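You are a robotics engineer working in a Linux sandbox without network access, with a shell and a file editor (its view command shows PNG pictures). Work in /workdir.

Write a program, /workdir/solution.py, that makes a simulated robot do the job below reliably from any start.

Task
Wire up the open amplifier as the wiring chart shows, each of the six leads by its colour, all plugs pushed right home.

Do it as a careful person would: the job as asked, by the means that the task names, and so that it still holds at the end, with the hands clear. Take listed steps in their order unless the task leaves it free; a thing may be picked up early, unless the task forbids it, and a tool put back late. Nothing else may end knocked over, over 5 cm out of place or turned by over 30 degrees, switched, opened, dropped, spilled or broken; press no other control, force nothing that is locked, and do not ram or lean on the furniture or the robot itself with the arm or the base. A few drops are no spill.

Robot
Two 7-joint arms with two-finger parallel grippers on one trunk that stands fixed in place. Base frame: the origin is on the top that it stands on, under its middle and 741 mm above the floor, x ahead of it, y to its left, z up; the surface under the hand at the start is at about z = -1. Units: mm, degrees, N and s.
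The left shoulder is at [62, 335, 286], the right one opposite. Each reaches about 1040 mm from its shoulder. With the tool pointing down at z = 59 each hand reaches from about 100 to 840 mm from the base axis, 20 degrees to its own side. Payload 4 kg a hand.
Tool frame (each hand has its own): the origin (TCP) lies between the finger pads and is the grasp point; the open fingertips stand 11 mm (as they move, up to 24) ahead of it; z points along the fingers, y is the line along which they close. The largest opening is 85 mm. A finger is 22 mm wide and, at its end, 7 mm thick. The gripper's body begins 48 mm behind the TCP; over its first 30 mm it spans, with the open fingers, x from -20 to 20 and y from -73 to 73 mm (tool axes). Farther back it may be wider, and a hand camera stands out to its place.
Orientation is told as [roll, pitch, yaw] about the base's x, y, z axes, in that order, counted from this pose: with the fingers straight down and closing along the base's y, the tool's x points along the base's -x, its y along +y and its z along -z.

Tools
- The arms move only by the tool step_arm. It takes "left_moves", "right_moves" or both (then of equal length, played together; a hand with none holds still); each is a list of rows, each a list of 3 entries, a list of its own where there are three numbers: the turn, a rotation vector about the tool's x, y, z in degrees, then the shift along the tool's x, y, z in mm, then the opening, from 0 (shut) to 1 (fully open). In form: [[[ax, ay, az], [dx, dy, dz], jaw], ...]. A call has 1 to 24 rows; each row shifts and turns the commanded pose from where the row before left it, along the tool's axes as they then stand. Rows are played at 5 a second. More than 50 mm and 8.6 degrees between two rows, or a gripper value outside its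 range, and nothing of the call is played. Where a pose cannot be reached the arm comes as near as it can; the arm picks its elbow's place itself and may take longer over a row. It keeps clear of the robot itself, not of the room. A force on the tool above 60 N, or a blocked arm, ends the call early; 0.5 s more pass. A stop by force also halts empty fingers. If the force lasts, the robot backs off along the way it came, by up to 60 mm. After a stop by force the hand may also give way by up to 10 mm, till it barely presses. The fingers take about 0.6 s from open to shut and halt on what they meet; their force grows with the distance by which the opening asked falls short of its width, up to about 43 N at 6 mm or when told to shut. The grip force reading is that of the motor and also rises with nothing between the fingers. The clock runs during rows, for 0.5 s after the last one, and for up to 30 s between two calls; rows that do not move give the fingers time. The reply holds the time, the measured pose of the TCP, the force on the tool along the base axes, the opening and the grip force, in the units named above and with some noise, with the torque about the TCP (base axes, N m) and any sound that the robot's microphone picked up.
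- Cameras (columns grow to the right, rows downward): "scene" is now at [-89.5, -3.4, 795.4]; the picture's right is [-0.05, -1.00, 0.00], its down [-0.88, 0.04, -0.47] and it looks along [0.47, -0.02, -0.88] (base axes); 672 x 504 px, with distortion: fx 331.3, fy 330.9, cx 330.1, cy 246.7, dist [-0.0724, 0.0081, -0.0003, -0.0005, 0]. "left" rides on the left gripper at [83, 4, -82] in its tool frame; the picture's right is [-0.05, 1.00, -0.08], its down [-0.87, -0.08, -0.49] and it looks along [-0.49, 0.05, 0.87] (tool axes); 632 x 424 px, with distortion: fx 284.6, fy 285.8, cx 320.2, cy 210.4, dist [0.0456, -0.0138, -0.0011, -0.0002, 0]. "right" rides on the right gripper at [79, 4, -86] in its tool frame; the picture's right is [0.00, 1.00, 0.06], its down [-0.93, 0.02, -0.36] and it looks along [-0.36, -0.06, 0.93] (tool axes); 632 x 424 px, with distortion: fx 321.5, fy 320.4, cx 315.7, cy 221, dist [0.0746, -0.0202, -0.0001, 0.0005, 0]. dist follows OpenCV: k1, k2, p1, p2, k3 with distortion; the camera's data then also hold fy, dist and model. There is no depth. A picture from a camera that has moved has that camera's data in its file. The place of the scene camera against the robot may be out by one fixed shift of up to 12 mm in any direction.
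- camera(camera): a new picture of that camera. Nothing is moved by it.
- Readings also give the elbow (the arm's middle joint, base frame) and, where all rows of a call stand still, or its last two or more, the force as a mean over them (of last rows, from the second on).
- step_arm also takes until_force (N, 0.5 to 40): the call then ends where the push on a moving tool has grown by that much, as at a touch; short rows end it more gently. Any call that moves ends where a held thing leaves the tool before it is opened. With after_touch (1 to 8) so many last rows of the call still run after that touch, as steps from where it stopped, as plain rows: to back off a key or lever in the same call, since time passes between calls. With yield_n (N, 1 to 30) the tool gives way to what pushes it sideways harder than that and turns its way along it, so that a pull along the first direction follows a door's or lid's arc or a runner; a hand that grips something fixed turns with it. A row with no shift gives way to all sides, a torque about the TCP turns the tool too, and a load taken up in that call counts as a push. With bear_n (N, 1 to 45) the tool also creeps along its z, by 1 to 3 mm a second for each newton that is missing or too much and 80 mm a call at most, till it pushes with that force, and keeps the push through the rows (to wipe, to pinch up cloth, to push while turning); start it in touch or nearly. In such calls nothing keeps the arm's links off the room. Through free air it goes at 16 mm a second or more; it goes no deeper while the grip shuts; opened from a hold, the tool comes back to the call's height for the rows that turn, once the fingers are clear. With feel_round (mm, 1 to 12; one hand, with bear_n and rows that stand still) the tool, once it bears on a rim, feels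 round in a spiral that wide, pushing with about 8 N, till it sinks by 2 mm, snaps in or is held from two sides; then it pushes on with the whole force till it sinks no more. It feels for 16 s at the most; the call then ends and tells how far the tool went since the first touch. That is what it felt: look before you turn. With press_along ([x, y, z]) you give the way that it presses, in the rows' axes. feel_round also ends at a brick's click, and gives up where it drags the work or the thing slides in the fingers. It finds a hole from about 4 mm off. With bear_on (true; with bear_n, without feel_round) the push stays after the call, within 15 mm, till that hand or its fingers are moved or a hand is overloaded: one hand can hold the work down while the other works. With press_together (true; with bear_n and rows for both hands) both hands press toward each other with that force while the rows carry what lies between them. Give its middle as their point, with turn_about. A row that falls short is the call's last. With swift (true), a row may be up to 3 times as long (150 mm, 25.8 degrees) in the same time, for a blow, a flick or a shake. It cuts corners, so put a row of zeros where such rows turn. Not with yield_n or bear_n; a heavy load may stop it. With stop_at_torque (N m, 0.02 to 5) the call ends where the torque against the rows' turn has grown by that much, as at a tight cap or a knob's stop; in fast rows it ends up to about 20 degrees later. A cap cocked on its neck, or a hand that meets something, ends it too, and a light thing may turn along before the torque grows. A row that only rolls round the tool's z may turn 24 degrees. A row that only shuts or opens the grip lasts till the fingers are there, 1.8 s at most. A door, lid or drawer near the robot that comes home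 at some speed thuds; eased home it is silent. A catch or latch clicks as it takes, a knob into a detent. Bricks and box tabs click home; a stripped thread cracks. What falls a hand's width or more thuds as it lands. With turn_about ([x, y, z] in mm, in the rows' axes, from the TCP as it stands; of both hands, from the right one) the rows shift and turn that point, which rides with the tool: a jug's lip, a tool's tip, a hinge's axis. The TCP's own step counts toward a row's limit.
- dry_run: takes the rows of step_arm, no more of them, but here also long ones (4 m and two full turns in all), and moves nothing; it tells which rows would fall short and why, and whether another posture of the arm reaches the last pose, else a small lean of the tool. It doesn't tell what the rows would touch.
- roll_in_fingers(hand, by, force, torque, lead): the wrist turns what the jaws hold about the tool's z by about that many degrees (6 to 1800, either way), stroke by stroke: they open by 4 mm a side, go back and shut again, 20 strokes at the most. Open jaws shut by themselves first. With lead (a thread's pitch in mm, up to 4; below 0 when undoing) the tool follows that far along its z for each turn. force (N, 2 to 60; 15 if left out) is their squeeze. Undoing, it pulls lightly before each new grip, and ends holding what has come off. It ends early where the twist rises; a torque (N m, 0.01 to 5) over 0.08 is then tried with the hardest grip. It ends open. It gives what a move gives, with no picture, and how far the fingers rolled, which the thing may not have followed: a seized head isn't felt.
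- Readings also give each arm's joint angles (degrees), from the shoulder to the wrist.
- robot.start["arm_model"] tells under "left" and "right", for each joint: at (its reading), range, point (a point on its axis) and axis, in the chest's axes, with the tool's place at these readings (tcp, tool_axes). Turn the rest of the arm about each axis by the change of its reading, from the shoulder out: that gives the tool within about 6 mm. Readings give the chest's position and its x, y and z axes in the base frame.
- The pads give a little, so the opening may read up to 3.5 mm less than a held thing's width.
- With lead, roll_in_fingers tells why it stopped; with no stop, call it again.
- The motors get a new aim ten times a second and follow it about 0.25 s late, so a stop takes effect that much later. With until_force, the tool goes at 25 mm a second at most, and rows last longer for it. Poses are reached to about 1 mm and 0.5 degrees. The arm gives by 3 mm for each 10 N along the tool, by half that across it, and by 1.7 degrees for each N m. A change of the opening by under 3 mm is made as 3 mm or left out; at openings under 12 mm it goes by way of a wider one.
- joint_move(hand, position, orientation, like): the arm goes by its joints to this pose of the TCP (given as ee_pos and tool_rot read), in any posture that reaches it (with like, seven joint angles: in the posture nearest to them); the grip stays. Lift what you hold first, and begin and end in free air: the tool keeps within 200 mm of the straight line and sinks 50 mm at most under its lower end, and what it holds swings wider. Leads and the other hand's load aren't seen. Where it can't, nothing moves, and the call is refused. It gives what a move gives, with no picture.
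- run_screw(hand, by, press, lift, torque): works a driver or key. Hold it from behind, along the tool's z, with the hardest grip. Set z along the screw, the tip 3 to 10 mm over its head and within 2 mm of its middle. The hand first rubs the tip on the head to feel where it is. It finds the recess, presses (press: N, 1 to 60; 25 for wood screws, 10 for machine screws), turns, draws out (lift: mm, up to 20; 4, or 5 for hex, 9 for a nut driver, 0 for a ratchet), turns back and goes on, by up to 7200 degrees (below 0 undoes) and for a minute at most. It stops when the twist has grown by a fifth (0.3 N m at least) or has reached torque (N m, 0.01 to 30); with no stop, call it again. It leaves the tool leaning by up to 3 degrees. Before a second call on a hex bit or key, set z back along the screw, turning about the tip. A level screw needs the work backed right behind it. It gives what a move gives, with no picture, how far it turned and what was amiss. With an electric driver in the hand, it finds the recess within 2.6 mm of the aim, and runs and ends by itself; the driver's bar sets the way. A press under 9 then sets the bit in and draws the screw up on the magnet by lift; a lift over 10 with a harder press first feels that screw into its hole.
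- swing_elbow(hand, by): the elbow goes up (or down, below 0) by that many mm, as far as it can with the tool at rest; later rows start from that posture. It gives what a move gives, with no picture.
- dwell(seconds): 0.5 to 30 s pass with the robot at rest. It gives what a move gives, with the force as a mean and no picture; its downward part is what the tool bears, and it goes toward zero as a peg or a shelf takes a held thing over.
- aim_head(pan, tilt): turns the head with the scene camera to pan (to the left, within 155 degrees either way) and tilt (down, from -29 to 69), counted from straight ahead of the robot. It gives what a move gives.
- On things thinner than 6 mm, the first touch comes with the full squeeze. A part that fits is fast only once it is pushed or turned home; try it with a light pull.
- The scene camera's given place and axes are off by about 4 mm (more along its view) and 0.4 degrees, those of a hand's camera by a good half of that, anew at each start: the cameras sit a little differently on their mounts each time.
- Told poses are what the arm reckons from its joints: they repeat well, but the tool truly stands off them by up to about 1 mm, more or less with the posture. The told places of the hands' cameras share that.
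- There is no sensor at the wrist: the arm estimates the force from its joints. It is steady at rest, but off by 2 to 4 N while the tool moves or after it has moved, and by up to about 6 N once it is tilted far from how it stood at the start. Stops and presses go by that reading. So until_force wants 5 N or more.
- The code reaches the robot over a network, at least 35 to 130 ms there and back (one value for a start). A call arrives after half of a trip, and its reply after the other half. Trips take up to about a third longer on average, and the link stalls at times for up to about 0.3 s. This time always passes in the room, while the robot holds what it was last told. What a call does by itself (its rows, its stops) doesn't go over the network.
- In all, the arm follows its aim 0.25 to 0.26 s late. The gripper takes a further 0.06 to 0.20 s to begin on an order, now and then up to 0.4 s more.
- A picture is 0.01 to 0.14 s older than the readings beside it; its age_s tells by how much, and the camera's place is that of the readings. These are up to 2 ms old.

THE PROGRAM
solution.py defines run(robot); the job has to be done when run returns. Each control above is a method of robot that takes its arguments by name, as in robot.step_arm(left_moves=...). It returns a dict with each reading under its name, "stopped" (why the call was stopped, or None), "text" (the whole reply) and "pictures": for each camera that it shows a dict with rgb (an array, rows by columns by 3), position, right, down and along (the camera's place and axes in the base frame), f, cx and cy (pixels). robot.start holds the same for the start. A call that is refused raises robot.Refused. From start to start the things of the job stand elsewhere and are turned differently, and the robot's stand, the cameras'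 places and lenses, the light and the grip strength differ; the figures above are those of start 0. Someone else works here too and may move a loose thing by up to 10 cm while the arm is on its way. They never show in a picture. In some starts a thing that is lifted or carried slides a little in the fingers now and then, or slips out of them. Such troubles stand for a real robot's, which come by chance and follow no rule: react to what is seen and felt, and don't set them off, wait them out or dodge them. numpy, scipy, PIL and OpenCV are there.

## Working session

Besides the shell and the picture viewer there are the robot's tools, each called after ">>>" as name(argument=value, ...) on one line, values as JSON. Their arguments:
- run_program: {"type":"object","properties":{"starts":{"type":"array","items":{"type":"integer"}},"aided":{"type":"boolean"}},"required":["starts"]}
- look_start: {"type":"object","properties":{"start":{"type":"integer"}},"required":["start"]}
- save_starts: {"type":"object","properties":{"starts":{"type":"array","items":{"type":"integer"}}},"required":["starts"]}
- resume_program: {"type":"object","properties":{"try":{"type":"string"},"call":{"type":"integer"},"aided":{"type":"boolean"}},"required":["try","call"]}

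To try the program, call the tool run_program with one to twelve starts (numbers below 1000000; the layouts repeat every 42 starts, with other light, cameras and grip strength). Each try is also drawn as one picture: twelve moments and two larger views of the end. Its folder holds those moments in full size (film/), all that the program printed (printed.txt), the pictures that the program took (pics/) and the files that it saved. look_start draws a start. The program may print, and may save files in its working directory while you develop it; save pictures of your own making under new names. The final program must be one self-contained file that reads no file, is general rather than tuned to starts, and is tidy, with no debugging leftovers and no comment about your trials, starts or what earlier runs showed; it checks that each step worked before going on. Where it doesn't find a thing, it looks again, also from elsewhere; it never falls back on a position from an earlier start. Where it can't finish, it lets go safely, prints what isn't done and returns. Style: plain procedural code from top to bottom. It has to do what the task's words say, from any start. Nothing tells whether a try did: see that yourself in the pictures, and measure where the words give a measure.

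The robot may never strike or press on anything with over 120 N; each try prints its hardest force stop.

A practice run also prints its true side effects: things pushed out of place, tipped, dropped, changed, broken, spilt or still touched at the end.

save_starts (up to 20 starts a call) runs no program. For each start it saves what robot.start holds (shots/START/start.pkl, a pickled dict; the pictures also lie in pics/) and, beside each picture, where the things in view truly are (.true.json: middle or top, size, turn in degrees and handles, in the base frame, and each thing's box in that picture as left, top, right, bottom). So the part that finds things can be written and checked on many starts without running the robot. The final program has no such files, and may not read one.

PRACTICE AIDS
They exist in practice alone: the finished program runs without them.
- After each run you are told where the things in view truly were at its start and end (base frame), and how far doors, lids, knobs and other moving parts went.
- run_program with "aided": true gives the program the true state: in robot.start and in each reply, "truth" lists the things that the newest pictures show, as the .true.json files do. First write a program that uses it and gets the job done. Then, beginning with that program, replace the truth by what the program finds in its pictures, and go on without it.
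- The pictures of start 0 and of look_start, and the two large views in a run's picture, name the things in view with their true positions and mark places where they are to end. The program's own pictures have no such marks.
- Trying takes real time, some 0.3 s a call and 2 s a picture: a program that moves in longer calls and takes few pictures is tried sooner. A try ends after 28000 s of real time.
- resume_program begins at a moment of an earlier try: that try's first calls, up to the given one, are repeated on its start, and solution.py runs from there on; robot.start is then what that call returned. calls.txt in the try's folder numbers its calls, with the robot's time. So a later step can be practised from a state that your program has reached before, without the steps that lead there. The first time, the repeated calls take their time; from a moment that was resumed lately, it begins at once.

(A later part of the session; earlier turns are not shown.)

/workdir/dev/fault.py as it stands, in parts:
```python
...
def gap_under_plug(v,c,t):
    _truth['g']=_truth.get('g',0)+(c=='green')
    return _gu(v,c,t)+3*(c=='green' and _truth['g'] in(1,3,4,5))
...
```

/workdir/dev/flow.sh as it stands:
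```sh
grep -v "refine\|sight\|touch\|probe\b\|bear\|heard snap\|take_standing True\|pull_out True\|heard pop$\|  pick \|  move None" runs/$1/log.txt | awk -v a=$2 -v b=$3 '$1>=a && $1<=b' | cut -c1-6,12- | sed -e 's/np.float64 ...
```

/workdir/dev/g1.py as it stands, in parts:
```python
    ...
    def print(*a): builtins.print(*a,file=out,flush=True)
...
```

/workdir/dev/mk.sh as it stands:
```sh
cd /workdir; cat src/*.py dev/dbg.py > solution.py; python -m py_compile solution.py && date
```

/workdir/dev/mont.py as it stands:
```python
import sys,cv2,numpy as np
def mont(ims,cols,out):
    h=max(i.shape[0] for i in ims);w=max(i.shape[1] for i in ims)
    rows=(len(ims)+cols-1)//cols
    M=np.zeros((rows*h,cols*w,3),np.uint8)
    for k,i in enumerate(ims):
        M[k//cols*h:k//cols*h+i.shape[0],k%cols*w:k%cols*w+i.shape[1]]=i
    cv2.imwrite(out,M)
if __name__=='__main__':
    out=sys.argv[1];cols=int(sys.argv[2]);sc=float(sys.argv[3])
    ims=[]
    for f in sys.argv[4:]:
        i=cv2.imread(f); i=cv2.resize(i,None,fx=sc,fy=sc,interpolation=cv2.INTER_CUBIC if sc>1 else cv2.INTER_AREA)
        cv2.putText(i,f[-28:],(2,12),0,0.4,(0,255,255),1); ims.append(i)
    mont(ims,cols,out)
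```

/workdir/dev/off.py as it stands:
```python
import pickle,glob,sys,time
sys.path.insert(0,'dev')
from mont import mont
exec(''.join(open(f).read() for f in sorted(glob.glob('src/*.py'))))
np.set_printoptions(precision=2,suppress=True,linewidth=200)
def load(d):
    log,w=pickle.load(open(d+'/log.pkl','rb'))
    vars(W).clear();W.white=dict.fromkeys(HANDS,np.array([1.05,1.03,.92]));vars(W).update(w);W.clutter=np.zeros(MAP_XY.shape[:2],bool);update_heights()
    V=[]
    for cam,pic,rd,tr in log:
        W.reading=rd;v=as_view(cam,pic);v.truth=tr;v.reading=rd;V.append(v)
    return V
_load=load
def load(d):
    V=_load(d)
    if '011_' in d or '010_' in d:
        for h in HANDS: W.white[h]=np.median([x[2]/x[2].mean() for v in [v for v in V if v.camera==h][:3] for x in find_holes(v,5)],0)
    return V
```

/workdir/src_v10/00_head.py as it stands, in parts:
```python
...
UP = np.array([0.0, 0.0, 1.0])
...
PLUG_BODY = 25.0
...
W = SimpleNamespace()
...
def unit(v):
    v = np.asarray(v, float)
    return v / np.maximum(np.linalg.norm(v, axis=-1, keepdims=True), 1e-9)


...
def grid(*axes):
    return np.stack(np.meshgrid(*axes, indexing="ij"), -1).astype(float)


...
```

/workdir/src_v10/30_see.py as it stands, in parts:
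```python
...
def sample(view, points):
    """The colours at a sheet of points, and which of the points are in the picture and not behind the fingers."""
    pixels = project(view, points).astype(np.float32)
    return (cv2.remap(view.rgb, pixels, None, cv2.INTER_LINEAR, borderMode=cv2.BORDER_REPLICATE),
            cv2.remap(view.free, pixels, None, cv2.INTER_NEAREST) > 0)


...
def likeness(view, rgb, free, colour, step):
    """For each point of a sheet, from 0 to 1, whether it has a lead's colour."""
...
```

```bash
cd /workdir && cat > dev/t49.py <<'E'
exec(open('dev/off.py').read())
data=pickle.load(open('/tmp/gaps.pkl','rb'))
def shoulder_rise(view,colour,top):
    toward=unit((view.place-top)*[1,1,0]);left=np.cross(UP,toward)
    places=grid(np.arange(14,32,0.2),np.arange(-11,11.1,0.2))
    rgb,free=sample(view,top+W.scale*places@[UP,left])
    share=likeness(view,rgb,np.ones_like(free),colour,0.2)
    body=share[5:35].mean(0)
    k=np.convolve(body,np.ones(64),'same')-np.convolve(body,np.r_[np.ones(8),np.zeros(64),np.ones(8)],'same')
    c=int(np.clip(k.argmax(),32,len(body)-33))
    out=[]
    for s in(-1,1):
        col=share[:,c+s*26-1:c+s*26+2].mean(1)
        out.append((14+0.2*np.cumsum(col-0.5).argmax()-PLUG_BODY)*W.scale)
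    return out,rgb,np.degrees(np.arcsin(unit(view.place-top-25*UP)[2]))
rows=[];ims=[]
for d in data:
    W.camera_fix,W.white,W.scale=d['fix'],d['white'],d['scale']
    v=d['view'];raw=v.rgb;v.rgb=raw.astype(np.float32)
    if d['col']!='white':
        o,rgb,el=shoulder_rise(v,d['col'],d['top']);g=gap_under_plug(v,d['col'],d['top'])
        rows.append((min(o),max(o),d['off'],el))
        if min(o)>0.9 or d['off']>0.75 or g>1:
            print(d['run'],d['n'],d['col'],'off %.1f tilt %d gap %.1f'%(d['off'],d['tilt'],g),np.array(o),int(el))
    v.rgb=raw
r=np.array(rows);ok=np.abs(r[:,2])<0.7
print(len(r),np.percentile(r[ok,0],[1,5,25,50,75,95,99,100]),np.nanpercentile(r[:,2],[1,5,50,95]),np.percentile(r[:,3],[0,50,100]))
E
python dev/t49.py
```

```text
032_start32 20 yellow off nan tilt -1 gap 0.0 [0.95 6.48] 17
032_start39 59 green off nan tilt -1 gap 2.0 [-2.04 -1.48] 19
032_start41 19 yellow off nan tilt -1 gap -0.0 [6.9 6.9] 23
033_start152 48 yellow off 1.8 tilt 5 gap 0.4 [-1.11 -0.93] 2
033_start152 55 yellow off 0.8 tilt 1 gap -0.0 [-1.49 -1.67] 2
033_start153 41 red off 0.8 tilt 0 gap -0.0 [-2.19 -1.59] 12
033_start153 48 green off 1.1 tilt 1 gap -0.0 [-1.19 -1.99] 20
033_start153 55 green off 1.1 tilt 0 gap -0.0 [-8.16 -2.19] 7
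033_start153 77 blue off 1.0 tilt 0 gap -0.0 [-0.8  -1.19] 22
033_start153 84 blue off 1.0 tilt 1 gap -0.0 [ 3.98 -1.19] 11
033_start153 93 blue off 1.8 tilt 2 gap -0.0 [-1.39  0.2 ] 12
033_start153 143 yellow off 1.1 tilt 1 gap -0.0 [-5.57  6.77] 11
033_start153 159 yellow off 1.9 tilt 2 gap 0.0 [-1.99 -1.59] 10
033_start158 32 yellow off 1.4 tilt 6 gap 1.4 [ 0.57 -0.57] 3
033_start159 25 yellow off 1.0 tilt 2 gap 0.2 [-0.78 -0.98] 24
033_start159 32 yellow off 1.0 tilt 3 gap -0.0 [-0.39  0.39] 27
033_start159 39 yellow off 0.8 tilt 1 gap 0.2 [1.18 6.67] 20
033_start159 84 red off 1.1 tilt 1 gap -0.0 [-1.77 -1.77] 10
033_start159 95 red off 0.9 tilt 3 gap -0.0 [-2.16 -1.96] 19
033_start159 117 red off 1.0 tilt 3 gap -0.0 [-1.77 -1.96] 18
033_start159 131 red off 1.3 tilt 4 gap 0.2 [-1.57 -1.18] 4
033_start159 141 green off 1.3 tilt 1 gap 0.6 [-1.77 -1.96] 22
033_start159 174 blue off 1.3 tilt 3 gap 0.2 [-1.57 -1.57] 1
033_start159 188 purple off 1.0 tilt 1 gap -0.0 [-2.16 -1.57] 3
033_start162 18 yellow off 1.0 tilt 0 gap -0.0 [-1.54 -1.73] 16
033_start162 26 yellow off 1.1 tilt 2 gap -0.0 [1.35 6.53] 21
033_start162 58 red off 0.8 tilt 0 gap -0.0 [-1.73 -1.92] 15
033_start162 81 red off 1.0 tilt 2 gap -0.0 [-1.92 -1.92] 11
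033_start162 88 green off 1.0 tilt 1 gap -0.0 [-0.96 -1.92] 16
033_start162 95 green off 1.3 tilt 1 gap -0.0 [-1.54 -1.54] 2
033_start162 113 blue off 1.0 tilt 4 gap -0.0 [-0.96 -1.15] 7
033_start165 53 green off 0.6 tilt 3 gap 2.2 [-2.61 -2.05] 20
033_start165 139 purple off nan tilt -1 gap 1.2 [0.   0.37] 0
033_start176 26 red off 0.9 tilt 1 gap -0.0 [ 2.37 -1.08] 22
033_start176 41 green off -0.1 tilt 1 gap -0.0 [7.32 7.32] 35
033_start176 56 yellow off 0.6 tilt 2 gap -0.0 [2.15 2.8 ] 44
033_start176 85 blue off 0.8 tilt 3 gap -0.0 [-1.29 -0.86] 3
033_start176 96 blue off 1.1 tilt 4 gap 0.2 [ 1.29 -0.65] 15
033_start32 81 green off 0.8 tilt 0 gap -0.0 [-1.33 -1.52] 21
033_start32 96 blue off 0.8 tilt 0 gap -0.0 [-1.33 -1.52] 22
033_start32 103 blue off 1.4 tilt 3 gap -0.0 [-1.33 -1.52] 6
033_start32 118 purple off nan tilt -1 gap -0.0 [6.09 2.86] 0
034_start126 18 yellow off 1.1 tilt 1 gap -0.0 [-2.06  7.  ] 12
034_start126 26 yellow off 1.1 tilt 1 gap -0.0 [-0.41  7.  ] 18
034_start126 34 red off 0.9 tilt 0 gap -0.0 [-2.68 -1.24] 23
034_start126 42 red off 1.1 tilt 0 gap -0.0 [-1.85 -1.65] 13
034_start126 86 blue off 1.4 tilt 1 gap -0.0 [0. 0.] 23
034_start126 98 blue off 1.1 tilt 3 gap -0.0 [-1.03 -0.82] 13
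034_start165 28 yellow off 1.6 tilt 6 gap -0.0 [1.3  6.33] 10
034_start165 60 green off 2.3 tilt 2 gap 1.0 [-0.19 -0.19] 6
034_start176 27 red off 0.5 tilt 1 gap -0.0 [1.51 6.67] 19
034_start176 129 blue off 1.6 tilt 2 gap -0.0 [-1.29 -1.08] 4
034_start176 136 purple off 0.9 tilt 3 gap -0.0 [ 5.38 -0.43] 16
034_start176 164 purple off 1.0 tilt 1 gap 0.4 [-0.65 -0.43] 14
034_start176 184 purple off 0.8 tilt 3 gap 0.2 [-1.51 -1.29] 4
034_start207 29 yellow off 0.3 tilt 1 gap -0.0 [6.35 6.35] 11
034_start32 21 yellow off 0.1 tilt 0 gap -0.0 [6.29 6.48] 22
034_start32 28 yellow off 1.3 tilt 4 gap -0.0 [-0.95 -0.95] 10
034_start39 25 yellow off 0.9 tilt 1 gap -0.0 [1.67 6.31] 10
034_start39 32 yellow off 0.9 tilt 3 gap -0.0 [-1.11 -1.48] 10
034_start39 42 red off 0.9 tilt 0 gap -0.0 [-1.3 -1.3] 4
034_start39 63 green off 0.8 tilt 1 gap -0.0 [-1.86 -1.67] 5
034_start53 19 yellow off 0.9 tilt 0 gap -0.0 [5.28 6.41] 21
034_start53 33 yellow off 1.0 tilt 4 gap 0.2 [-0.19  3.39] 1
034_start53 40 red off 1.5 tilt 3 gap -0.0 [-0.19 -0.94] 1
034_start53 47 red off 1.1 tilt 0 gap -0.0 [-1.7  -1.51] 6
034_start53 54 green off 0.9 tilt 0 gap -0.0 [-2.07 -0.75] 21
034_start53 82 blue off 1.1 tilt 3 gap -0.0 [-0.75 -0.57] 21
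034_start53 90 blue off 0.9 tilt 3 gap 0.2 [-1.32 -1.32] 1
034_start75 17 yellow off 1.8 tilt 0 gap -0.0 [-1.96 -1.57] 14
034_start75 24 yellow off 2.5 tilt 3 gap -0.0 [-1.57 -1.18] 12
034_start75 32 yellow off 2.5 tilt 4 gap -0.0 [ 0.59 -1.37] 13
034_start75 50 yellow off 2.6 tilt 3 gap 0.4 [0.2  6.67] 16
034_start75 75 red off 1.4 tilt 0 gap -0.0 [-1.77 -1.57] 12
034_start75 91 red off 1.5 tilt 0 gap -0.0 [-2.16 -1.96] 6
034_start75 101 green off 1.8 tilt 0 gap -0.0 [-0.78 -1.37] 21
034_start75 111 green off 1.1 tilt 0 gap -0.0 [-1.96 -1.96] 1
034_start75 118 blue off 2.1 tilt 0 gap -0.0 [-0.2  0.2] 15
034_start75 128 blue off 2.7 tilt 3 gap 0.2 [-0.39 -0.39] 19
035_start165 21 yellow off -0.3 tilt 1 gap -0.0 [1.49 6.33] 19
035_start207 21 yellow off -0.4 tilt 0 gap -0.0 [1.12 6.35] 21
035_start207 125 blue off 0.4 tilt 1 gap 5.0 [-0.56 -0.19] 19
035_start207 147 blue off 0.8 tilt 1 gap 0.2 [-0.37  3.17] 12
035_start207 227 blue off 0.8 tilt 3 gap -0.0 [ 5.79 -0.56] 7
035_start207 250 red off 1.0 tilt 1 gap 0.0 [-1.31 -0.19] 17
035_start218 18 yellow off 2.4 tilt 3 gap 0.2 [-0.99  0.  ] 24
035_start218 25 yellow off 2.1 tilt 3 gap -0.0 [-0.8   6.76] 21
035_start218 99 red off 2.2 tilt 2 gap 0.0 [-2.19 -1.79] 12
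035_start218 114 red off 2.1 tilt 2 gap -0.0 [-1.79 -1.59] 8
035_start218 121 green off 1.4 tilt 1 gap -0.0 [-2.19 -3.18] 18
035_start218 128 green off 1.1 tilt 1 gap -0.0 [-1.59 -0.8 ] 18
035_start218 137 blue off 2.2 tilt 1 gap -0.0 [ 0.8 -0.6] 23
035_start218 145 blue off 3.0 tilt 3 gap -0.0 [-0.99 -1.19] 1
035_start236 27 yellow off 0.7 tilt 2 gap -0.0 [2.42 6.33] 21
035_start236 62 green off 0.8 tilt 1 gap 0.2 [-1.12 -0.93] 6
035_start237 23 yellow off 1.7 tilt 2 gap -0.0 [5.78 6.78] 23
035_start237 31 yellow off 0.9 tilt 1 gap -0.0 [-2.39  4.38] 12
035_start237 58 green off 0.8 tilt 1 gap 0.2 [-2.59 -0.8 ] 22
035_start237 65 green off 0.8 tilt 2 gap -0.0 [-1.2 -1. ] 18
035_start237 92 blue off 1.9 tilt 3 gap -0.0 [ 0.8  -2.39] 20
035_start237 107 blue off 1.5 tilt 4 gap -0.0 [-1.4 -1.4] 7
035_start249 21 yellow off 0.9 tilt 1 gap -0.0 [2.23 6.32] 15
035_start249 28 yellow off 1.3 tilt 2 gap 0.2 [-0.93 -0.93] 6
035_start249 60 green off 1.0 tilt 1 gap -0.0 [-1.49 -1.86] 6
035_start249 83 blue off 0.8 tilt 4 gap 0.4 [0.37 0.19] 22
037_start236 125 red off 0.9 tilt 5 gap 0.4 [-0.19  6.31] 10
364 [-9.8  -2.85 -2.04 -1.32 -0.93  1.49  6.33  7.32] [-0.56 -0.27  0.62  2.06] [-0.85 13.23 44.85]
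```

```bash
cd /workdir && rm -f /tmp/gaps.pkl && cp -r src src_v11 && sh dev/mk.sh
```

```text
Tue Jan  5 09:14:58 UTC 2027
```

>>> run_program(starts=[300,301,302,303,304,326,327,333], aided=true)

```text
start 300: the program ran to its end; ended at 2318 s after 1322 calls; force stops 0; side effects: none; picture: runs/038_start300/film.png
truly, at the start (base frame, mm): yellow lead middle [180.0, 288.0, -7.0]; yellow plug middle [125.0, 229.0, -3.0], turned -25.0 degrees; yellow plug middle [197.0, 214.0, -3.0], turned -162.0 degrees; red lead middle [82.0, -178.0, -6.0]; red plug middle [101.0, -125.0, -3.0], turned -51.0 degrees; red plug middle [126.0, -105.0, -3.0], turned 153.0 degrees; white lead middle [285.0, 315.0, -7.0]; white plug middle [288.0, 239.0, -3.0], turned 144.0 degrees; white plug middle [326.0, 248.0, -3.0], turned 177.0 degrees; green lead middle [456.0, -250.0, -5.0]; green plug middle [390.0, -187.0, -3.0], turned 49.0 degrees; green plug middle [415.0, -257.0, -3.0], turned 41.0 degrees; blue lead middle [455.0, 303.0, -6.0]; blue plug middle [436.0, 221.0, -3.0], turned -23.0 degrees; blue plug middle [423.0, 261.0, -3.0], turned 176.0 degrees; purple lead middle [506.0, -208.0, -5.0]
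truly, at the end (base frame, mm): yellow lead middle [338.0, 109.0, 76.0]; yellow plug middle [364.0, 70.0, 43.0], turned 87.0 degrees; yellow plug middle [359.0, 125.0, 43.0], turned -156.0 degrees; red lead middle [341.0, 35.0, 51.0]; red plug middle [319.0, -2.0, 42.0], turned 103.0 degrees; red plug middle [369.0, 23.0, 42.0], turned 122.0 degrees; white lead middle [247.0, 104.0, 71.0]; white plug middle [280.0, 90.0, 40.0], turned -7.0 degrees; white plug middle [273.0, 149.0, 41.0], turned -158.0 degrees; green lead middle [319.0, 31.0, 76.0]; green plug middle [278.0, -6.0, 40.0], turned -65.0 degrees; green plug middle [284.0, 47.0, 40.0], turned 42.0 degrees; blue lead middle [317.0, -6.0, 83.0]; blue plug middle [374.0, -31.0, 43.0], turned -92.0 degrees; blue plug middle [293.0, -44.0, 43.0], turned -8.0 degrees; purple lead middle [321.0, -74.0, 72.0]

start 301: the program ran to its end; ended at 2572 s after 1326 calls; force stops 0; side effects: none; picture: runs/038_start301/film.png
truly, at the start (base frame, mm): yellow lead middle [11.0, 200.0, -7.0]; yellow plug middle [37.0, 110.0, -3.0], turned 160.0 degrees; yellow plug middle [79.0, 182.0, -3.0], turned 29.0 degrees; red lead middle [162.0, -323.0, -7.0]; red plug middle [139.0, -260.0, -3.0], turned 2.0 degrees; red plug middle [160.0, -239.0, -3.0], turned 19.0 degrees; white lead middle [233.0, 309.0, -7.0]; white plug middle [267.0, 215.0, -3.0], turned 38.0 degrees; white plug middle [293.0, 289.0, -3.0], turned 32.0 degrees; green lead middle [252.0, -309.0, -7.0]; green plug middle [231.0, -242.0, -3.0], turned -28.0 degrees; green plug middle [298.0, -229.0, -3.0], turned 93.0 degrees; blue lead middle [352.0, 384.0, -7.0]; blue plug middle [318.0, 299.0, -3.0], turned -7.0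 degrees; blue plug middle [401.0, 324.0, -3.0], turned -168.0 degrees; purple lead middle [392.0, -346.0, -7.0]
truly, at the end (base frame, mm): yellow lead middle [264.0, 101.0, 87.0]; yellow plug middle [271.0, 46.0, 45.0], turned -92.0 degrees; yellow plug middle [268.0, 106.0, 46.0], turned -120.0 degrees; red lead middle [244.0, -43.0, 68.0]; red plug middle [220.0, -27.0, 45.0], turned -158.0 degrees; red plug middle [274.0, -3.0, 46.0], turned 117.0 degrees; white lead middle [173.0, 112.0, 117.0]; white plug middle [182.0, 72.0, 43.0], turned 106.0 degrees; white plug middle [178.0, 135.0, 43.0], turned -31.0 degrees; green lead middle [174.0, -21.0, 73.0]; green plug middle [177.0, -30.0, 43.0], turned -148.0 degrees; green plug middle [185.0, 26.0, 43.0], turned 47.0 degrees; blue lead middle [219.0, -33.0, 84.0]; blue plug middle [278.0, -61.0, 45.0], turned -36.0 degrees; blue plug middle [191.0, -71.0, 46.0], turned 99.0 degrees; purple lead middle [221.0, -135.0, 82.0]

start 302: the program ran to its end; ended at 5708 s after 2833 calls; force stops 0; side effects: none; picture: runs/038_start302/film.png
truly, at the start (base frame, mm): yellow lead middle [78.0, 662.0, 0.0]; yellow plug middle [58.0, 590.0, 4.0], turned 15.0 degrees; yellow plug middle [132.0, 589.0, 4.0], turned -147.0 degrees; red lead middle [165.0, 137.0, 0.0]; red plug middle [124.0, 215.0, 4.0], turned -175.0 degrees; red plug middle [229.0, 204.0, 4.0], turned -29.0 degrees; white lead middle [346.0, 768.0, 0.0]; white plug middle [299.0, 720.0, 4.0], turned -24.0 degrees; white plug middle [322.0, 679.0, 4.0], turned 156.0 degrees; green lead middle [349.0, 102.0, 1.0]; green plug middle [283.0, 154.0, 4.0], turned 55.0 degrees; green plug middle [322.0, 176.0, 4.0],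 turned 23.0 degrees; blue lead middle [453.0, 781.0, 0.0]; blue plug middle [416.0, 750.0, 4.0], turned -173.0 degrees; blue plug middle [444.0, 681.0, 4.0], turned 152.0 degrees; purple lead middle [390.0, 110.0, 2.0]
truly, at the end (base frame, mm): yellow lead middle [338.0, 488.0, 77.0]; yellow plug middle [340.0, 468.0, 59.0], turned 160.0 degrees; yellow plug middle [335.0, 532.0, 57.0], turned 165.0 degrees; red lead middle [316.0, 361.0, 92.0]; red plug middle [344.0, 414.0, 57.0], turned -124.0 degrees; red plug middle [286.0, 387.0, 57.0], turned -79.0 degrees; white lead middle [246.0, 506.0, 71.0]; white plug middle [243.0, 494.0, 58.0], turned 116.0 degrees; white plug middle [238.0, 563.0, 54.0], turned 81.0 degrees; green lead middle [223.0, 444.0, 48.0]; green plug middle [231.0, 374.0, 51.0], turned 110.0 degrees; green plug middle [209.0, 523.0, 36.0], turned -88.0 degrees; blue lead middle [286.0, 340.0, 74.0]; blue plug middle [255.0, 339.0, 57.0], turned -75.0 degrees; blue plug middle [349.0, 352.0, 57.0], turned 89.0 degrees; purple lead middle [292.0, 288.0, 75.0]
Not done: the green lead is not plugged into TONE OUT.
Not done: the green lead is not plugged into POWER IN.

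start 303: the program ran to its end; ended at 1840 s after 950 calls; force stops 0; side effects: none; picture: runs/038_start303/film.png
truly, at the start (base frame, mm): yellow lead middle [175.0, 303.0, -3.0]; yellow plug middle [156.0, 225.0, 0.0], turned 16.0 degrees; yellow plug middle [240.0, 243.0, 0.0], turned 129.0 degrees; red lead middle [122.0, -162.0, -3.0]; red plug middle [117.0, -75.0, 0.0], turned 159.0 degrees; red plug middle [160.0, -104.0, 0.0], turned -4.0 degrees; white lead middle [295.0, 279.0, -3.0]; white plug middle [311.0, 210.0, 0.0], turned -145.0 degrees; white plug middle [369.0, 228.0, 0.0], turned -127.0 degrees; green lead middle [322.0, -277.0, -3.0]; green plug middle [358.0, -233.0, 0.0], turned -79.0 degrees; green plug middle [331.0, -196.0, 0.0], turned -26.0 degrees; blue lead middle [392.0, 318.0, -3.0]; blue plug middle [357.0, 261.0, 0.0], turned 179.0 degrees; blue plug middle [435.0, 231.0, 0.0], turned -174.0 degrees; purple lead middle [429.0, -280.0, -3.0]
truly, at the end (base frame, mm): yellow lead middle [364.0, 111.0, 77.0]; yellow plug middle [352.0, 58.0, 49.0], turned -113.0 degrees; yellow plug middle [342.0, 116.0, 48.0], turned -148.0 degrees; red lead middle [315.0, -17.0, 81.0]; red plug middle [360.0, 10.0, 49.0], turned -61.0 degrees; red plug middle [310.0, -20.0, 48.0], turned 114.0 degrees; white lead middle [233.0, 91.0, 64.0]; white plug middle [261.0, 73.0, 46.0], turned -13.0 degrees; white plug middle [250.0, 135.0, 46.0], turned -172.0 degrees; green lead middle [276.0, 21.0, 63.0]; green plug middle [268.0, -28.0, 46.0], turned -79.0 degrees; green plug middle [269.0, 28.0, 46.0], turned 14.0 degrees; blue lead middle [312.0, -36.0, 97.0]; blue plug middle [287.0, -66.0, 48.0], turned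 -14.0 degrees; blue plug middle [370.0, -46.0, 48.0], turned 90.0 degrees; purple lead middle [327.0, -65.0, 65.0]

start 304: the program ran to its end; ended at 1686 s after 911 calls; force stops 0; side effects: none; picture: runs/038_start304/film.png
truly, at the start (base frame, mm): red lead middle [262.0, -28.0, -3.0]; red plug middle [188.0, -9.0, 1.0], turned -105.0 degrees; red plug middle [238.0, 56.0, 1.0], turned 29.0 degrees; white lead middle [288.0, 558.0, -3.0]; white plug middle [224.0, 483.0, 1.0], turned 121.0 degrees; white plug middle [343.0, 490.0, 1.0], turned -165.0 degrees; green lead middle [409.0, -70.0, 1.0]; green plug middle [341.0, -81.0, 1.0], turned 72.0 degrees; green plug middle [328.0, -27.0, 1.0], turned 72.0 degrees; blue lead middle [377.0, 536.0, -3.0]; blue plug middle [402.0, 453.0, 1.0], turned 42.0 degrees; blue plug middle [434.0, 495.0, 1.0], turned -154.0 degrees; purple lead middle [477.0, -95.0, -2.0]; purple plug middle [452.0, -33.0, 1.0], turned 166.0 degrees; purple plug middle [514.0, -14.0, 1.0], turned 15.0 degrees; open amplifier middle [335.0, 245.0, 26.0], turned -89.0 degrees
truly, at the end (base frame, mm): yellow lead middle [402.0, 315.0, 89.0]; yellow plug middle [365.0, 331.0, 50.0], turned -174.0 degrees; yellow plug middle [367.0, 271.0, 50.0], turned -66.0 degrees; red lead middle [329.0, 231.0, 55.0]; red plug middle [312.0, 199.0, 50.0], turned 114.0 degrees; red plug middle [368.0, 221.0, 50.0], turned 104.0 degrees; white lead middle [288.0, 348.0, 67.0]; white plug middle [278.0, 300.0, 48.0], turned 71.0 degrees; white plug middle [276.0, 365.0, 48.0], turned 85.0 degrees; green lead middle [303.0, 214.0, 85.0]; green plug middle [268.0, 198.0, 48.0], turned 51.0 degrees; green plug middle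 [279.0, 254.0, 48.0], turned 154.0 degrees; blue lead middle [309.0, 190.0, 89.0]; blue plug middle [369.0, 163.0, 50.0], turned -132.0 degrees; blue plug middle [281.0, 156.0, 50.0], turned -61.0 degrees; purple lead middle [320.0, 140.0, 68.0]

start 326: the program ran to its end; ended at 1596 s after 877 calls; force stops 0; side effects: none; picture: runs/038_start326/film.png
truly, at the start (base frame, mm): yellow lead middle [159.0, 296.0, -4.0]; yellow plug middle [155.0, 212.0, -1.0], turned -151.0 degrees; yellow plug middle [212.0, 245.0, -1.0], turned -149.0 degrees; red lead middle [147.0, -279.0, -3.0]; red plug middle [170.0, -205.0, -1.0], turned -16.0 degrees; red plug middle [128.0, -217.0, -1.0], turned 1.0 degrees; white lead middle [289.0, 282.0, -4.0]; white plug middle [280.0, 201.0, -1.0], turned 16.0 degrees; white plug middle [312.0, 211.0, -1.0], turned 161.0 degrees; green lead middle [364.0, -297.0, -4.0]; green plug middle [312.0, -237.0, -1.0], turned -164.0 degrees; green plug middle [348.0, -220.0, -1.0], turned 36.0 degrees; blue lead middle [348.0, 286.0, -4.0]; blue plug middle [349.0, 190.0, -1.0], turned -15.0 degrees; blue plug middle [421.0, 278.0, -1.0], turned -125.0 degrees; purple lead middle [448.0, -276.0, -4.0]
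truly, at the end (base frame, mm): yellow lead middle [308.0, 78.0, 75.0]; yellow plug middle [310.0, 20.0, 46.0], turned -81.0 degrees; yellow plug middle [298.0, 76.0, 45.0], turned -139.0 degrees; red lead middle [288.0, -24.0, 57.0]; red plug middle [273.0, -56.0, 45.0], turned -70.0 degrees; red plug middle [321.0, -26.0, 45.0], turned -70.0 degrees; white lead middle [201.0, 85.0, 91.0]; white plug middle [209.0, 91.0, 43.0], turned -103.0 degrees; white plug middle [222.0, 31.0, 43.0], turned 16.0 degrees; green lead middle [265.0, -46.0, 89.0]; green plug middle [232.0, -66.0, 43.0], turned 50.0 degrees; green plug middle [232.0, -11.0, 43.0], turned -153.0 degrees; blue lead middle [270.0, -97.0, 97.0]; blue plug middle [252.0, -102.0, 46.0], turned -6.0 degrees; blue plug middle [332.0, -79.0, 45.0], turned 153.0 degrees; purple lead middle [284.0, -126.0, 64.0]

start 327: the program ran to its end; ended at 2452 s after 1310 calls; force stops 0; side effects: none; picture: runs/038_start327/film.png
truly, at the start (base frame, mm): yellow lead middle [88.0, 541.0, -5.0]; red lead middle [99.0, 24.0, -5.0]; red plug middle [88.0, 91.0, -2.0], turned -56.0 degrees; red plug middle [185.0, 72.0, -2.0], turned -10.0 degrees; white lead middle [255.0, 581.0, -5.0]; white plug middle [286.0, 497.0, -2.0], turned 51.0 degrees; white plug middle [329.0, 559.0, -2.0], turned 167.0 degrees; green lead middle [260.0, -25.0, -2.0]; green plug middle [295.0, 51.0, -1.0], turned -178.0 degrees; green plug middle [276.0, 40.0, -2.0], turned 172.0 degrees; blue lead middle [401.0, 553.0, -5.0]; blue plug middle [335.0, 514.0, -2.0], turned -31.0 degrees; blue plug middle [396.0, 463.0, -2.0], turned 154.0 degrees; purple lead middle [385.0, -79.0, -5.0]; purple plug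 middle [353.0, 16.0, -2.0], turned 179.0 degrees; purple plug middle [438.0, -36.0, -2.0], turned -179.0 degrees
truly, at the end (base frame, mm): yellow lead middle [278.0, 303.0, 30.0]; yellow plug middle [199.0, 363.0, 4.0], turned -100.0 degrees; yellow plug middle [336.0, 316.0, 27.0], turned 154.0 degrees; red lead middle [311.0, 209.0, 115.0]; red plug middle [336.0, 233.0, 46.0], turned 168.0 degrees; white lead middle [229.0, 365.0, 59.0]; white plug middle [254.0, 317.0, 44.0], turned -86.0 degrees; white plug middle [257.0, 380.0, 44.0], turned -47.0 degrees; green lead middle [257.0, 231.0, 113.0]; green plug middle [251.0, 272.0, 44.0], turned 34.0 degrees; green plug middle [237.0, 218.0, 44.0], turned -152.0 degrees; blue lead middle [273.0, 177.0, 63.0]; blue plug middle [246.0, 176.0, 46.0], turned -59.0 degrees; purple lead middle [267.0, 145.0, 101.0]; purple plug middle [244.0, 135.0, 46.0], turned 121.0 degrees; purple plug middle [331.0, 133.0, 47.0], turned 52.0 degrees
Not done: the yellow lead is not plugged into MAINS AC.
Not done: the yellow lead is not plugged into SUPPLY AC.

start 333: the program ran to its end; ended at 2392 s after 1282 calls; force stops 0; side effects: none; picture: runs/038_start333/film.png
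truly, at the start (base frame, mm): yellow lead middle [157.0, 213.0, -2.0]; yellow plug middle [109.0, 143.0, 2.0], turned -8.0 degrees; yellow plug middle [205.0, 140.0, 2.0], turned -169.0 degrees; red lead middle [196.0, -273.0, -2.0]; red plug middle [146.0, -216.0, 2.0], turned 5.0 degrees; red plug middle [223.0, -189.0, 2.0], turned 6.0 degrees; white lead middle [295.0, 377.0, -2.0]; white plug middle [286.0, 286.0, 2.0], turned 28.0 degrees; white plug middle [350.0, 336.0, 2.0], turned -12.0 degrees; green lead middle [341.0, -217.0, -2.0]; green plug middle [277.0, -188.0, 2.0], turned 30.0 degrees; green plug middle [315.0, -129.0, 2.0], turned 40.0 degrees; blue lead middle [425.0, 317.0, -2.0]; blue plug middle [398.0, 237.0, 2.0], turned -165.0 degrees; blue plug middle [501.0, 265.0, 2.0], turned -147.0 degrees; purple lead middle [417.0, -257.0, -2.0]
truly, at the end (base frame, mm): yellow lead middle [409.0, 123.0, 63.0]; yellow plug middle [387.0, 86.0, 47.0], turned -129.0 degrees; yellow plug middle [383.0, 142.0, 47.0], turned -150.0 degrees; red lead middle [343.0, 53.0, 59.0]; red plug middle [390.0, 40.0, 47.0], turned 166.0 degrees; red plug middle [340.0, 17.0, 47.0], turned 130.0 degrees; white lead middle [303.0, 152.0, 69.0]; white plug middle [303.0, 109.0, 45.0], turned 66.0 degrees; white plug middle [299.0, 168.0, 45.0], turned 79.0 degrees; green lead middle [328.0, 64.0, 82.0]; green plug middle [306.0, 67.0, 48.0], turned 7.0 degrees; green plug middle [300.0, 14.0, 45.0], turned -54.0 degrees; blue lead middle [343.0, -29.0, 88.0]; blue plug middle [314.0, -24.0, 47.0], turned -31.0 degrees; blue plug middle [394.0, -13.0, 47.0], turned -156.0 degrees; purple lead middle [380.0, -29.0, 64.0]
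```

```bash
cd /workdir; python dev/brief.py runs/038_* | cut -c1-260; sh dev/flow.sh 038_start333 0 2400 170 | grep -n -i "green\|order\|LOOP\|TAKEOUT\|PUSH\|GAP" | head -70
```

```text
300: |Y135 move 7 move tx move 8 |R475 move 4s 9s |G757 3 2 |W954 1 0sp2 |B1171 5 10 |P1410 6sp8 11sp8X thud pull 11p2 pull 6 pull 6 pull 6 move 11s END2318
301: |Y129 move 7s move 8 |W487 move move move drag drag 1 0 |G1004 move 3sp8X 3p3 pull 3 move 2p3 |R1648 move 4 9p3 |B1922 5 loop?F pull 10 5p3 |P2312 11 noroute 6 END2572
302: |R127 4 9 loop?F |G342 2 move move move pull 2 pull 3 pull 3sX slip 2 pull 3 move move move move pull 3 |Y1650 8 pull 7 8 |B1983 5 move move tx 10 |P2343 6 move thud move move move pull 6p2 move 11p2 |W2976 0 1s |G3215 move SNAG:lay_ pull 3 pull slip 2sX 
303: |Y130 move 7 8p2 |R411 move 4 9 |G718 move 3s 2s |W1008 move move tx 1 0s |B1338 5 move 10 |P1620 11 6 END1840
304: |Y116 move 8 7 |W423 0 move move 1 |R753 4 9 |G984 2s 3s |B1225 5 10 |P1475 6 11p2 END1686
326: |Y130 move 7 8 |W387 move 0 1 |R647 move 4 9 |G925 2 3 |B1150 5sp5 slip 10 |P1400 11 6s END1596
327: |Y110 8 pull 8 pull 8 pull 8 pull 8 pull 8p3 pull 8 pull 8 pull None |W1070 0 1 |R1287 move 4 9s |G1573 move 2 3 loop?F |B1852 5 move 10 |P2135 6 11 |Y2393 None None END2452
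333: |Y149 move move 7 8 |R498 move 4 9 |G798 3 loop?F 2 |W995 0 move move 1 |B1323 5 move 10 loop?T TAKEOUT AMP |P1688 11 6sX 6sp3X 6sX 6sp3 |B2296 10 END2392
1: 101 study True [363.4 62.2] 4.73 -4.73 0.927 [([-0.6,1.6,1.1]),([-1.3,-0.3,2.1])] {'white': 2,'yellow': 2,'red': 2,'green': 2,'blue': 2,'purple': 2}
2: 101 order ['yellow','red','green','white','blue','purple']
13: 384 GAP #29 -0 ([383,143,47],2) 10.54
14: 384 PUSH 7 True right probes 1 shoulder 0 lean 50 tip 1.33 call 138
19: 470 GAP #36 0.2 ([388,88,47],4) 10.96
20: 470 PUSH 8 True right probes 1 shoulder 0 lean 45 tip 5.24 call 199
28: 661 GAP #46 -0 ([341,18,47],1) 10.85
29: 661 PUSH 4 True right probes 1 shoulder 0 lean 45 tip 1.83 call 281
34: 760 GAP #53 -0 ([392,40,47],4) 10.07
35: 760 PUSH 9 True left probes 1 shoulder 0 lean 50 tip 1.68 call 343
38: 798 find green pick #57 ['[ 280 -189 1] h120 t0 s1.80','[ 317 -132 1] h123 t0 s1.78'] [([278,-186,2],90),([315,-130,2],90)]
42: 880 GAP #61 -0 ([301,14,45],1) 8.53
43: 880 PUSH 3 True right probes 1 shoulder 0 lean 55 tip 1.87 call 405
44: 894 LOOP? 2 red False #63-63
45: 903 find green pick #65 ['[ 252 -118 3] h-176 t11 s1.80'] [([249,-118,3],78),([301,14,45],1)]
49: 962 GAP #69 -0 ([307,67,45],2) 9.05
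50: 962 PUSH 2 True right probes 1 shoulder 0 lean 35 tip 3.99 call 467
55: 1084 GAP #77 0 ([299,168,45],0) 8.36
56: 1084 PUSH 0 True left probes 1 shoulder 0 lean 40 tip 1.85 call 526
67: 1280 GAP #91 0 ([304,109,45],1) 8.75
68: 1280 PUSH 1 True right probes 1 shoulder 0 lean 35 tip 1.87 call 636
73: 1439 GAP #99 -0 ([315,-24,47],1) 10.56
74: 1439 PUSH 5 True left probes 1 shoulder 0 lean 55 tip 1.82 call 705
82: 1586 GAP #109 0.6 ([395,-12,47],4) 10.93
83: 1586 PUSH 10 True right probes 1 shoulder 0 lean 35 tip 1.97 call 787
84: 1614 LOOP? 6 blue True #111-114
85: 1614 TAKEOUT blue 6 ('left',10,(45),(3.706932325492277),([ 207.3,-108.7,20.5]))
94: 1782 GAP #126 -0 None None
95: 1782 PUSH 11 True left probes 1 shoulder 0 lean 55 tip 1.88 call 880
100: 1866 PUSH 6 False left probes 1 shoulder 1 lean 40 tip 3.48 call 941
108: 2016 PUSH 6 False left probes 3 shoulder 1 lean 45 tip 8.29 call 1034
116: 2159 PUSH 6 False left probes 1 shoulder 1 lean 55 tip 9.43 call 1131
122: 2275 GAP #161 0 None None
123: 2275 PUSH 6 True left probes 3 shoulder 1 lean 55 tip 13.57 call 1204
129: 2365 GAP #168 0 ([394,-13,47],1) 11.49
130: 2365 PUSH 10 True right probes 1 shoulder 0 lean 55 tip 1.62 call 1266
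135: 2392 END {7: 'yellow',8: 'yellow',4: 'red',9: 'red',3: 'green',2: 'green',0: 'white',1: 'white',5: 'blue',11: 'purple',6: 'purple',10: 'blue'}
```

```bash
cd /workdir && grep -n "heard" runs/038_start333/log.txt | grep -v "snap$" | cut -c1-100; cat > dev/track.py <<'E'
import sys,pickle
log,w=pickle.load(open('runs/'+sys.argv[1]+'/log.pkl','rb'));last=None
for n,(cam,pic,rd,tr) in enumerate(log):
    a=[(t['centre'],t.get('tilt')) for t in tr or [] if t['name']==sys.argv[2]+' plug']
    if a and a!=last: print(n,round(rd['time']),cam,str(a).replace('.0',''));last=a
E
python dev/track.py 038_start333 green | awk '$1>60' | head -60; sh dev/flow.sh 038_start333 1586 2400 170
```

```text
197: 1638 2720   heard pop
61 880 right [([249, -118, 3], 78), ([301, 14, 45], 1)]
67 927 right [([298, 70, 107], 2), ([301, 14, 45], 0)]
68 928 right [([308, 68, 79], 1), ([301, 14, 45], 0)]
69 962 right [([307, 67, 45], 2), ([301, 14, 45], 1)]
77 1084 left [([307, 67, 46], 2), ([301, 14, 45], 1)]
91 1280 right [([307, 67, 47], 2), ([301, 14, 45], 1)]
116 1635 left [([306, 72, 58], 6), ([299, 19, 61], 6)]
117 1669 left [([306, 67, 47], 2), ([300, 14, 45], 1)]
155 2181 left [([306, 67, 48], 2), ([300, 14, 45], 1)]
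161 2275 left [([306, 67, 48], 1), ([300, 14, 45], 1)]
168 2365 right [([306, 66, 48], 1), ([300, 14, 45], 1)]
169 2376 right [([306, 67, 48], 1), ([300, 14, 45], 1)]
 1586 GAP #109 0.6 ([395,-12,47],4) 10.93
 1586 PUSH 10 True right probes 1 shoulder 0 lean 35 tip 1.97 call 787
 1614 LOOP? 6 blue True #111-114
 1614 TAKEOUT blue 6 ('left',10,(45),(3.706932325492277),([ 207.3,-108.7,20.5]))
 1633 AMP MOVED [-1 3 5] step_arm ['wire_lead','clear_sockets','unplug','pull_out','follow'] call 813
 1635 AMP MOVED [ 1 -4 -5] step_arm ['wire_lead','clear_sockets','unplug','pull_out','follow'] call 815
 1675 GONE? 0 False #119
 1676 GONE? 1 False #120
 1688 find purple pick #122 ['[ 459 -177 1] h54 t0 s1.80','[ 488 -263 1] h-2 t0 s1.77'] []
 1716 take_up [ 1.5 0 34.4] tip 1.88 None call 844
 1716 route sock 11 side 50 way (-108,222) [ 27 49 -0 91 -42 57 -48] 5.4 rank 2/28
 1780 finish True True | -0.7,-2.2,1,None -12.4,18.3,12,None -12.4,18.2,16,None -12.5,18,21,None -12.4,18,25,None -12.5,18,30,None -12.6,18.2,7,None -12.5,18.3,1,None
 1782 GAP #126 -0 None None
 1782 PUSH 11 True left probes 1 shoulder 0 lean 55 tip 1.88 call 880
 1800 find purple pick #129 ['[ 321 -168 3] h-94 t8 s1.76'] []
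 1816 take_up [ 7.1 -0 32.1] tip 3.48 None call 901
 1816 route sock 6 side -109 way False [ 75 69 0 54 26 100 29] 1.1 rank 0/4
 1859 finish False False | -10.6,10.1,1,None
 1866 PUSH 6 False left probes 1 shoulder 1 lean 40 tip 3.48 call 941
 1891 INSPECT #133 set() [-1.5 -0.6]
 1905 LEFT? 6 False #134-137
 1919 LEFT? 6 False #138-141
 1938 find purple pick #143 ['[ 326 -160 6] h-71 t28 s1.80'] []
 1958 take_up [ 6.7 -0 31.9] tip 8.29 None call 983
 1958 route sock 6 side -149 way False [84 53 0 93 45 65 35] 1.5 rank 0/7
 2010 finish False False | -9.4,16.6,2,None
 2016 PUSH 6 False left probes 3 shoulder 1 lean 45 tip 8.29 call 1034
 2041 LEFT? 6 False #148-148
 2042 LEFT? 6 False #149-149
 2062 PULL ('right',11,(45),(6.05394286223767))
 2062 find purple pick #151 ['[ 328 -151 7] h-71 t37 s1.80'] []
 2088 take_up [ 2.8 0 32.7] tip 9.43 None call 1064
 2088 route sock 6 side -80 way False [64 64 -0 55 9 95 14] 0.8 rank 0/17
 2152 finish False False | -15,20.6,13,None -14.9,22.6,6,None -14.6,23.5,1,None
 2159 PUSH 6 False left probes 1 shoulder 1 lean 55 tip 9.43 call 1131
 2200 PULL ('right',11,(45),(4.55394286223767))
 2200 find purple pick #157 ['[ 335 -151 8] h-89 t53 s1.71'] []
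 2224 take_up [ 2.6 0 33.9] tip 13.57 None call 1156
 2224 route sock 6 side -120 way False [74 55 -0 76 25 76 34] 2 rank 0/19
 2274 finish False True | -12.3,18.5,20,None -12,18.5,26,None -11.9,18.5,30,None -12.3,18.4,7,None -12.4,18.3,2,None
 2275 GAP #161 0 None None
 2275 PUSH 6 True left probes 3 shoulder 1 lean 55 tip 13.57 call 1204
 2296 move ('left','[ 204 -103 1] h146 t0 s1.79','back 12 lean 0 flip -1 cost 17.7',([169.4,-47.1,19.6]))
 2296 find blue pick #164 ['[ 204 -103 1] h146 t0 s1.79'] [([314,-24,47],0),([204,-103,2],90)]
 2315 take_up [ 1.7 -0 34 ] tip 1.62 ([205,-103,2],90) call 1226
 2315 route sock 10 side 0 way False [ 31 59 -0 67 -17 85 -25] 3.7 rank 0/9
 2364 finish True True | 0.9,-0.6,3,1 -12,22.4,7,0 -11.9,22.3,11,0 -11.9,22.3,15,1 -11.7,21.9,20,1 -11.6,22,23,1 -11.6,21.7,28,1 -11.3,21.3,30,1 -11.7,20.9,7,1 -11.7,21,2
 2365 GAP #168 0 ([394,-13,47],1) 11.49
 2365 PUSH 10 True right probes 1 shoulder 0 lean 55 tip 1.62 call 1266
 2380 GONE? 0 False #170
 2381 GONE? 1 False #171
 2386 GONE? 11 False #172
 2388 GONE? 6 False #173
 2392 END {7: 'yellow',8: 'yellow',4: 'red',9: 'red',3: 'green',2: 'green',0: 'white',1: 'white',5: 'blue',11: 'purple',6: 'purple',10: 'blue'}
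```

```bash
cd /workdir && awk '$1>=920 && $1<=965' runs/038_start333/log.txt | cut -c1-520; cat dev/zoom.py; ls runs/038_start333/film | tail -4
```

```text
  927 1565     sight #67 [0.5 0.3 0.4] [1, 2, 5, 6]
  928 1568     sight #68 [ 0.8  0.  -0.1] [1, 2, 5, 6]
  933 1579     touch 16 [ 0.1  4.8 12.8] 5.0 ([309.0, 71.0, 58.0], 1)
  936 1586     probe [-0.2 -0.1  9.9] 3.0 ([308.0, 67.0, 55.0], 2)
  943 1604   heard snap
  944 1604     bear 21.0 True [-0.5  0.3  0.8] 20.0 ([308.0, 67.0, 46.0], 2) | -0.4,9.2,3,1 -0.4,6.6,3,1 -0.6,6.1,5,1 -0.6,5.6,7,1 -0.3,5.1,10,1 -0.3,4.3,13,1 -0.4,3.7,15,2 -0.7,2.3,16,2 -0.5,0.8,18,2!
  954 1623     touch 14 [-8.6  0.1 22.3] 5.7 ([307.0, 67.0, 46.0], 1)
  962 1642     finish True True | -0.3,0.7,1,2 -8.5,22.2,9,2 -8.6,22.3,13,2 -8.7,22.3,17,2 -9.0,21.0,20,2 -9.1,20.9,23,2 -9.5,20.8,28,1 -9.7,20.7,30,1 -9.3,20.6,8,1 -8.9,20.7,1,2
  962 1644     GAP #69 -0.0 ([307.0, 67.0, 45.0], 2) 9.05
  962 1644   PUSH 2 True right probes 1 shoulder 0 lean 35.0 tip 3.99 err (array([-0.9,  0.3, 10. ]), 2, 2) call 467
exec(open('dev/off.py').read())
ims=[]
for spec in sys.argv[1:]:
    d,s,*ns=spec.split(':');V=load('runs/'+d);top=socket_top(int(s))
    for n in ns:
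        v=V[int(n)];c=project(v,top+8*UP);k=300/(v.focal[0]*62/norm(v.place-top))
        im=cv2.warpAffine(v.rgb,np.array([[k,0,150-k*c[0]],[0,k,150-k*c[1]]]),(300,300),flags=cv2.INTER_CUBIC)
        im=np.clip(im*1.15,0,255).astype(np.uint8)[...,::-1]
        if v.axes[1,2]>0: im=im[::-1,::-1]
        im=im.copy();t=min([(norm(np.array(x['centre'])-top),x['centre'][2]) for x in v.truth or [] if 'plug' in x['name']],default=(0,0))
        cv2.putText(im,'%s:%s z%d'%(d[9:],n,t[1]),(2,14),0,0.5,(0,255,255),1);ims.append(im)
mont(ims,min(len(ims),5),'/tmp/m.png')
08_1472s.png
09_1734s.png
10_2139s.png
11_2392s.png
```

```bash
cd /workdir && python dev/zoom.py 038_start333:2:62:63:67:68:69:70:77:91:168:169
```

```text
(no output)
```

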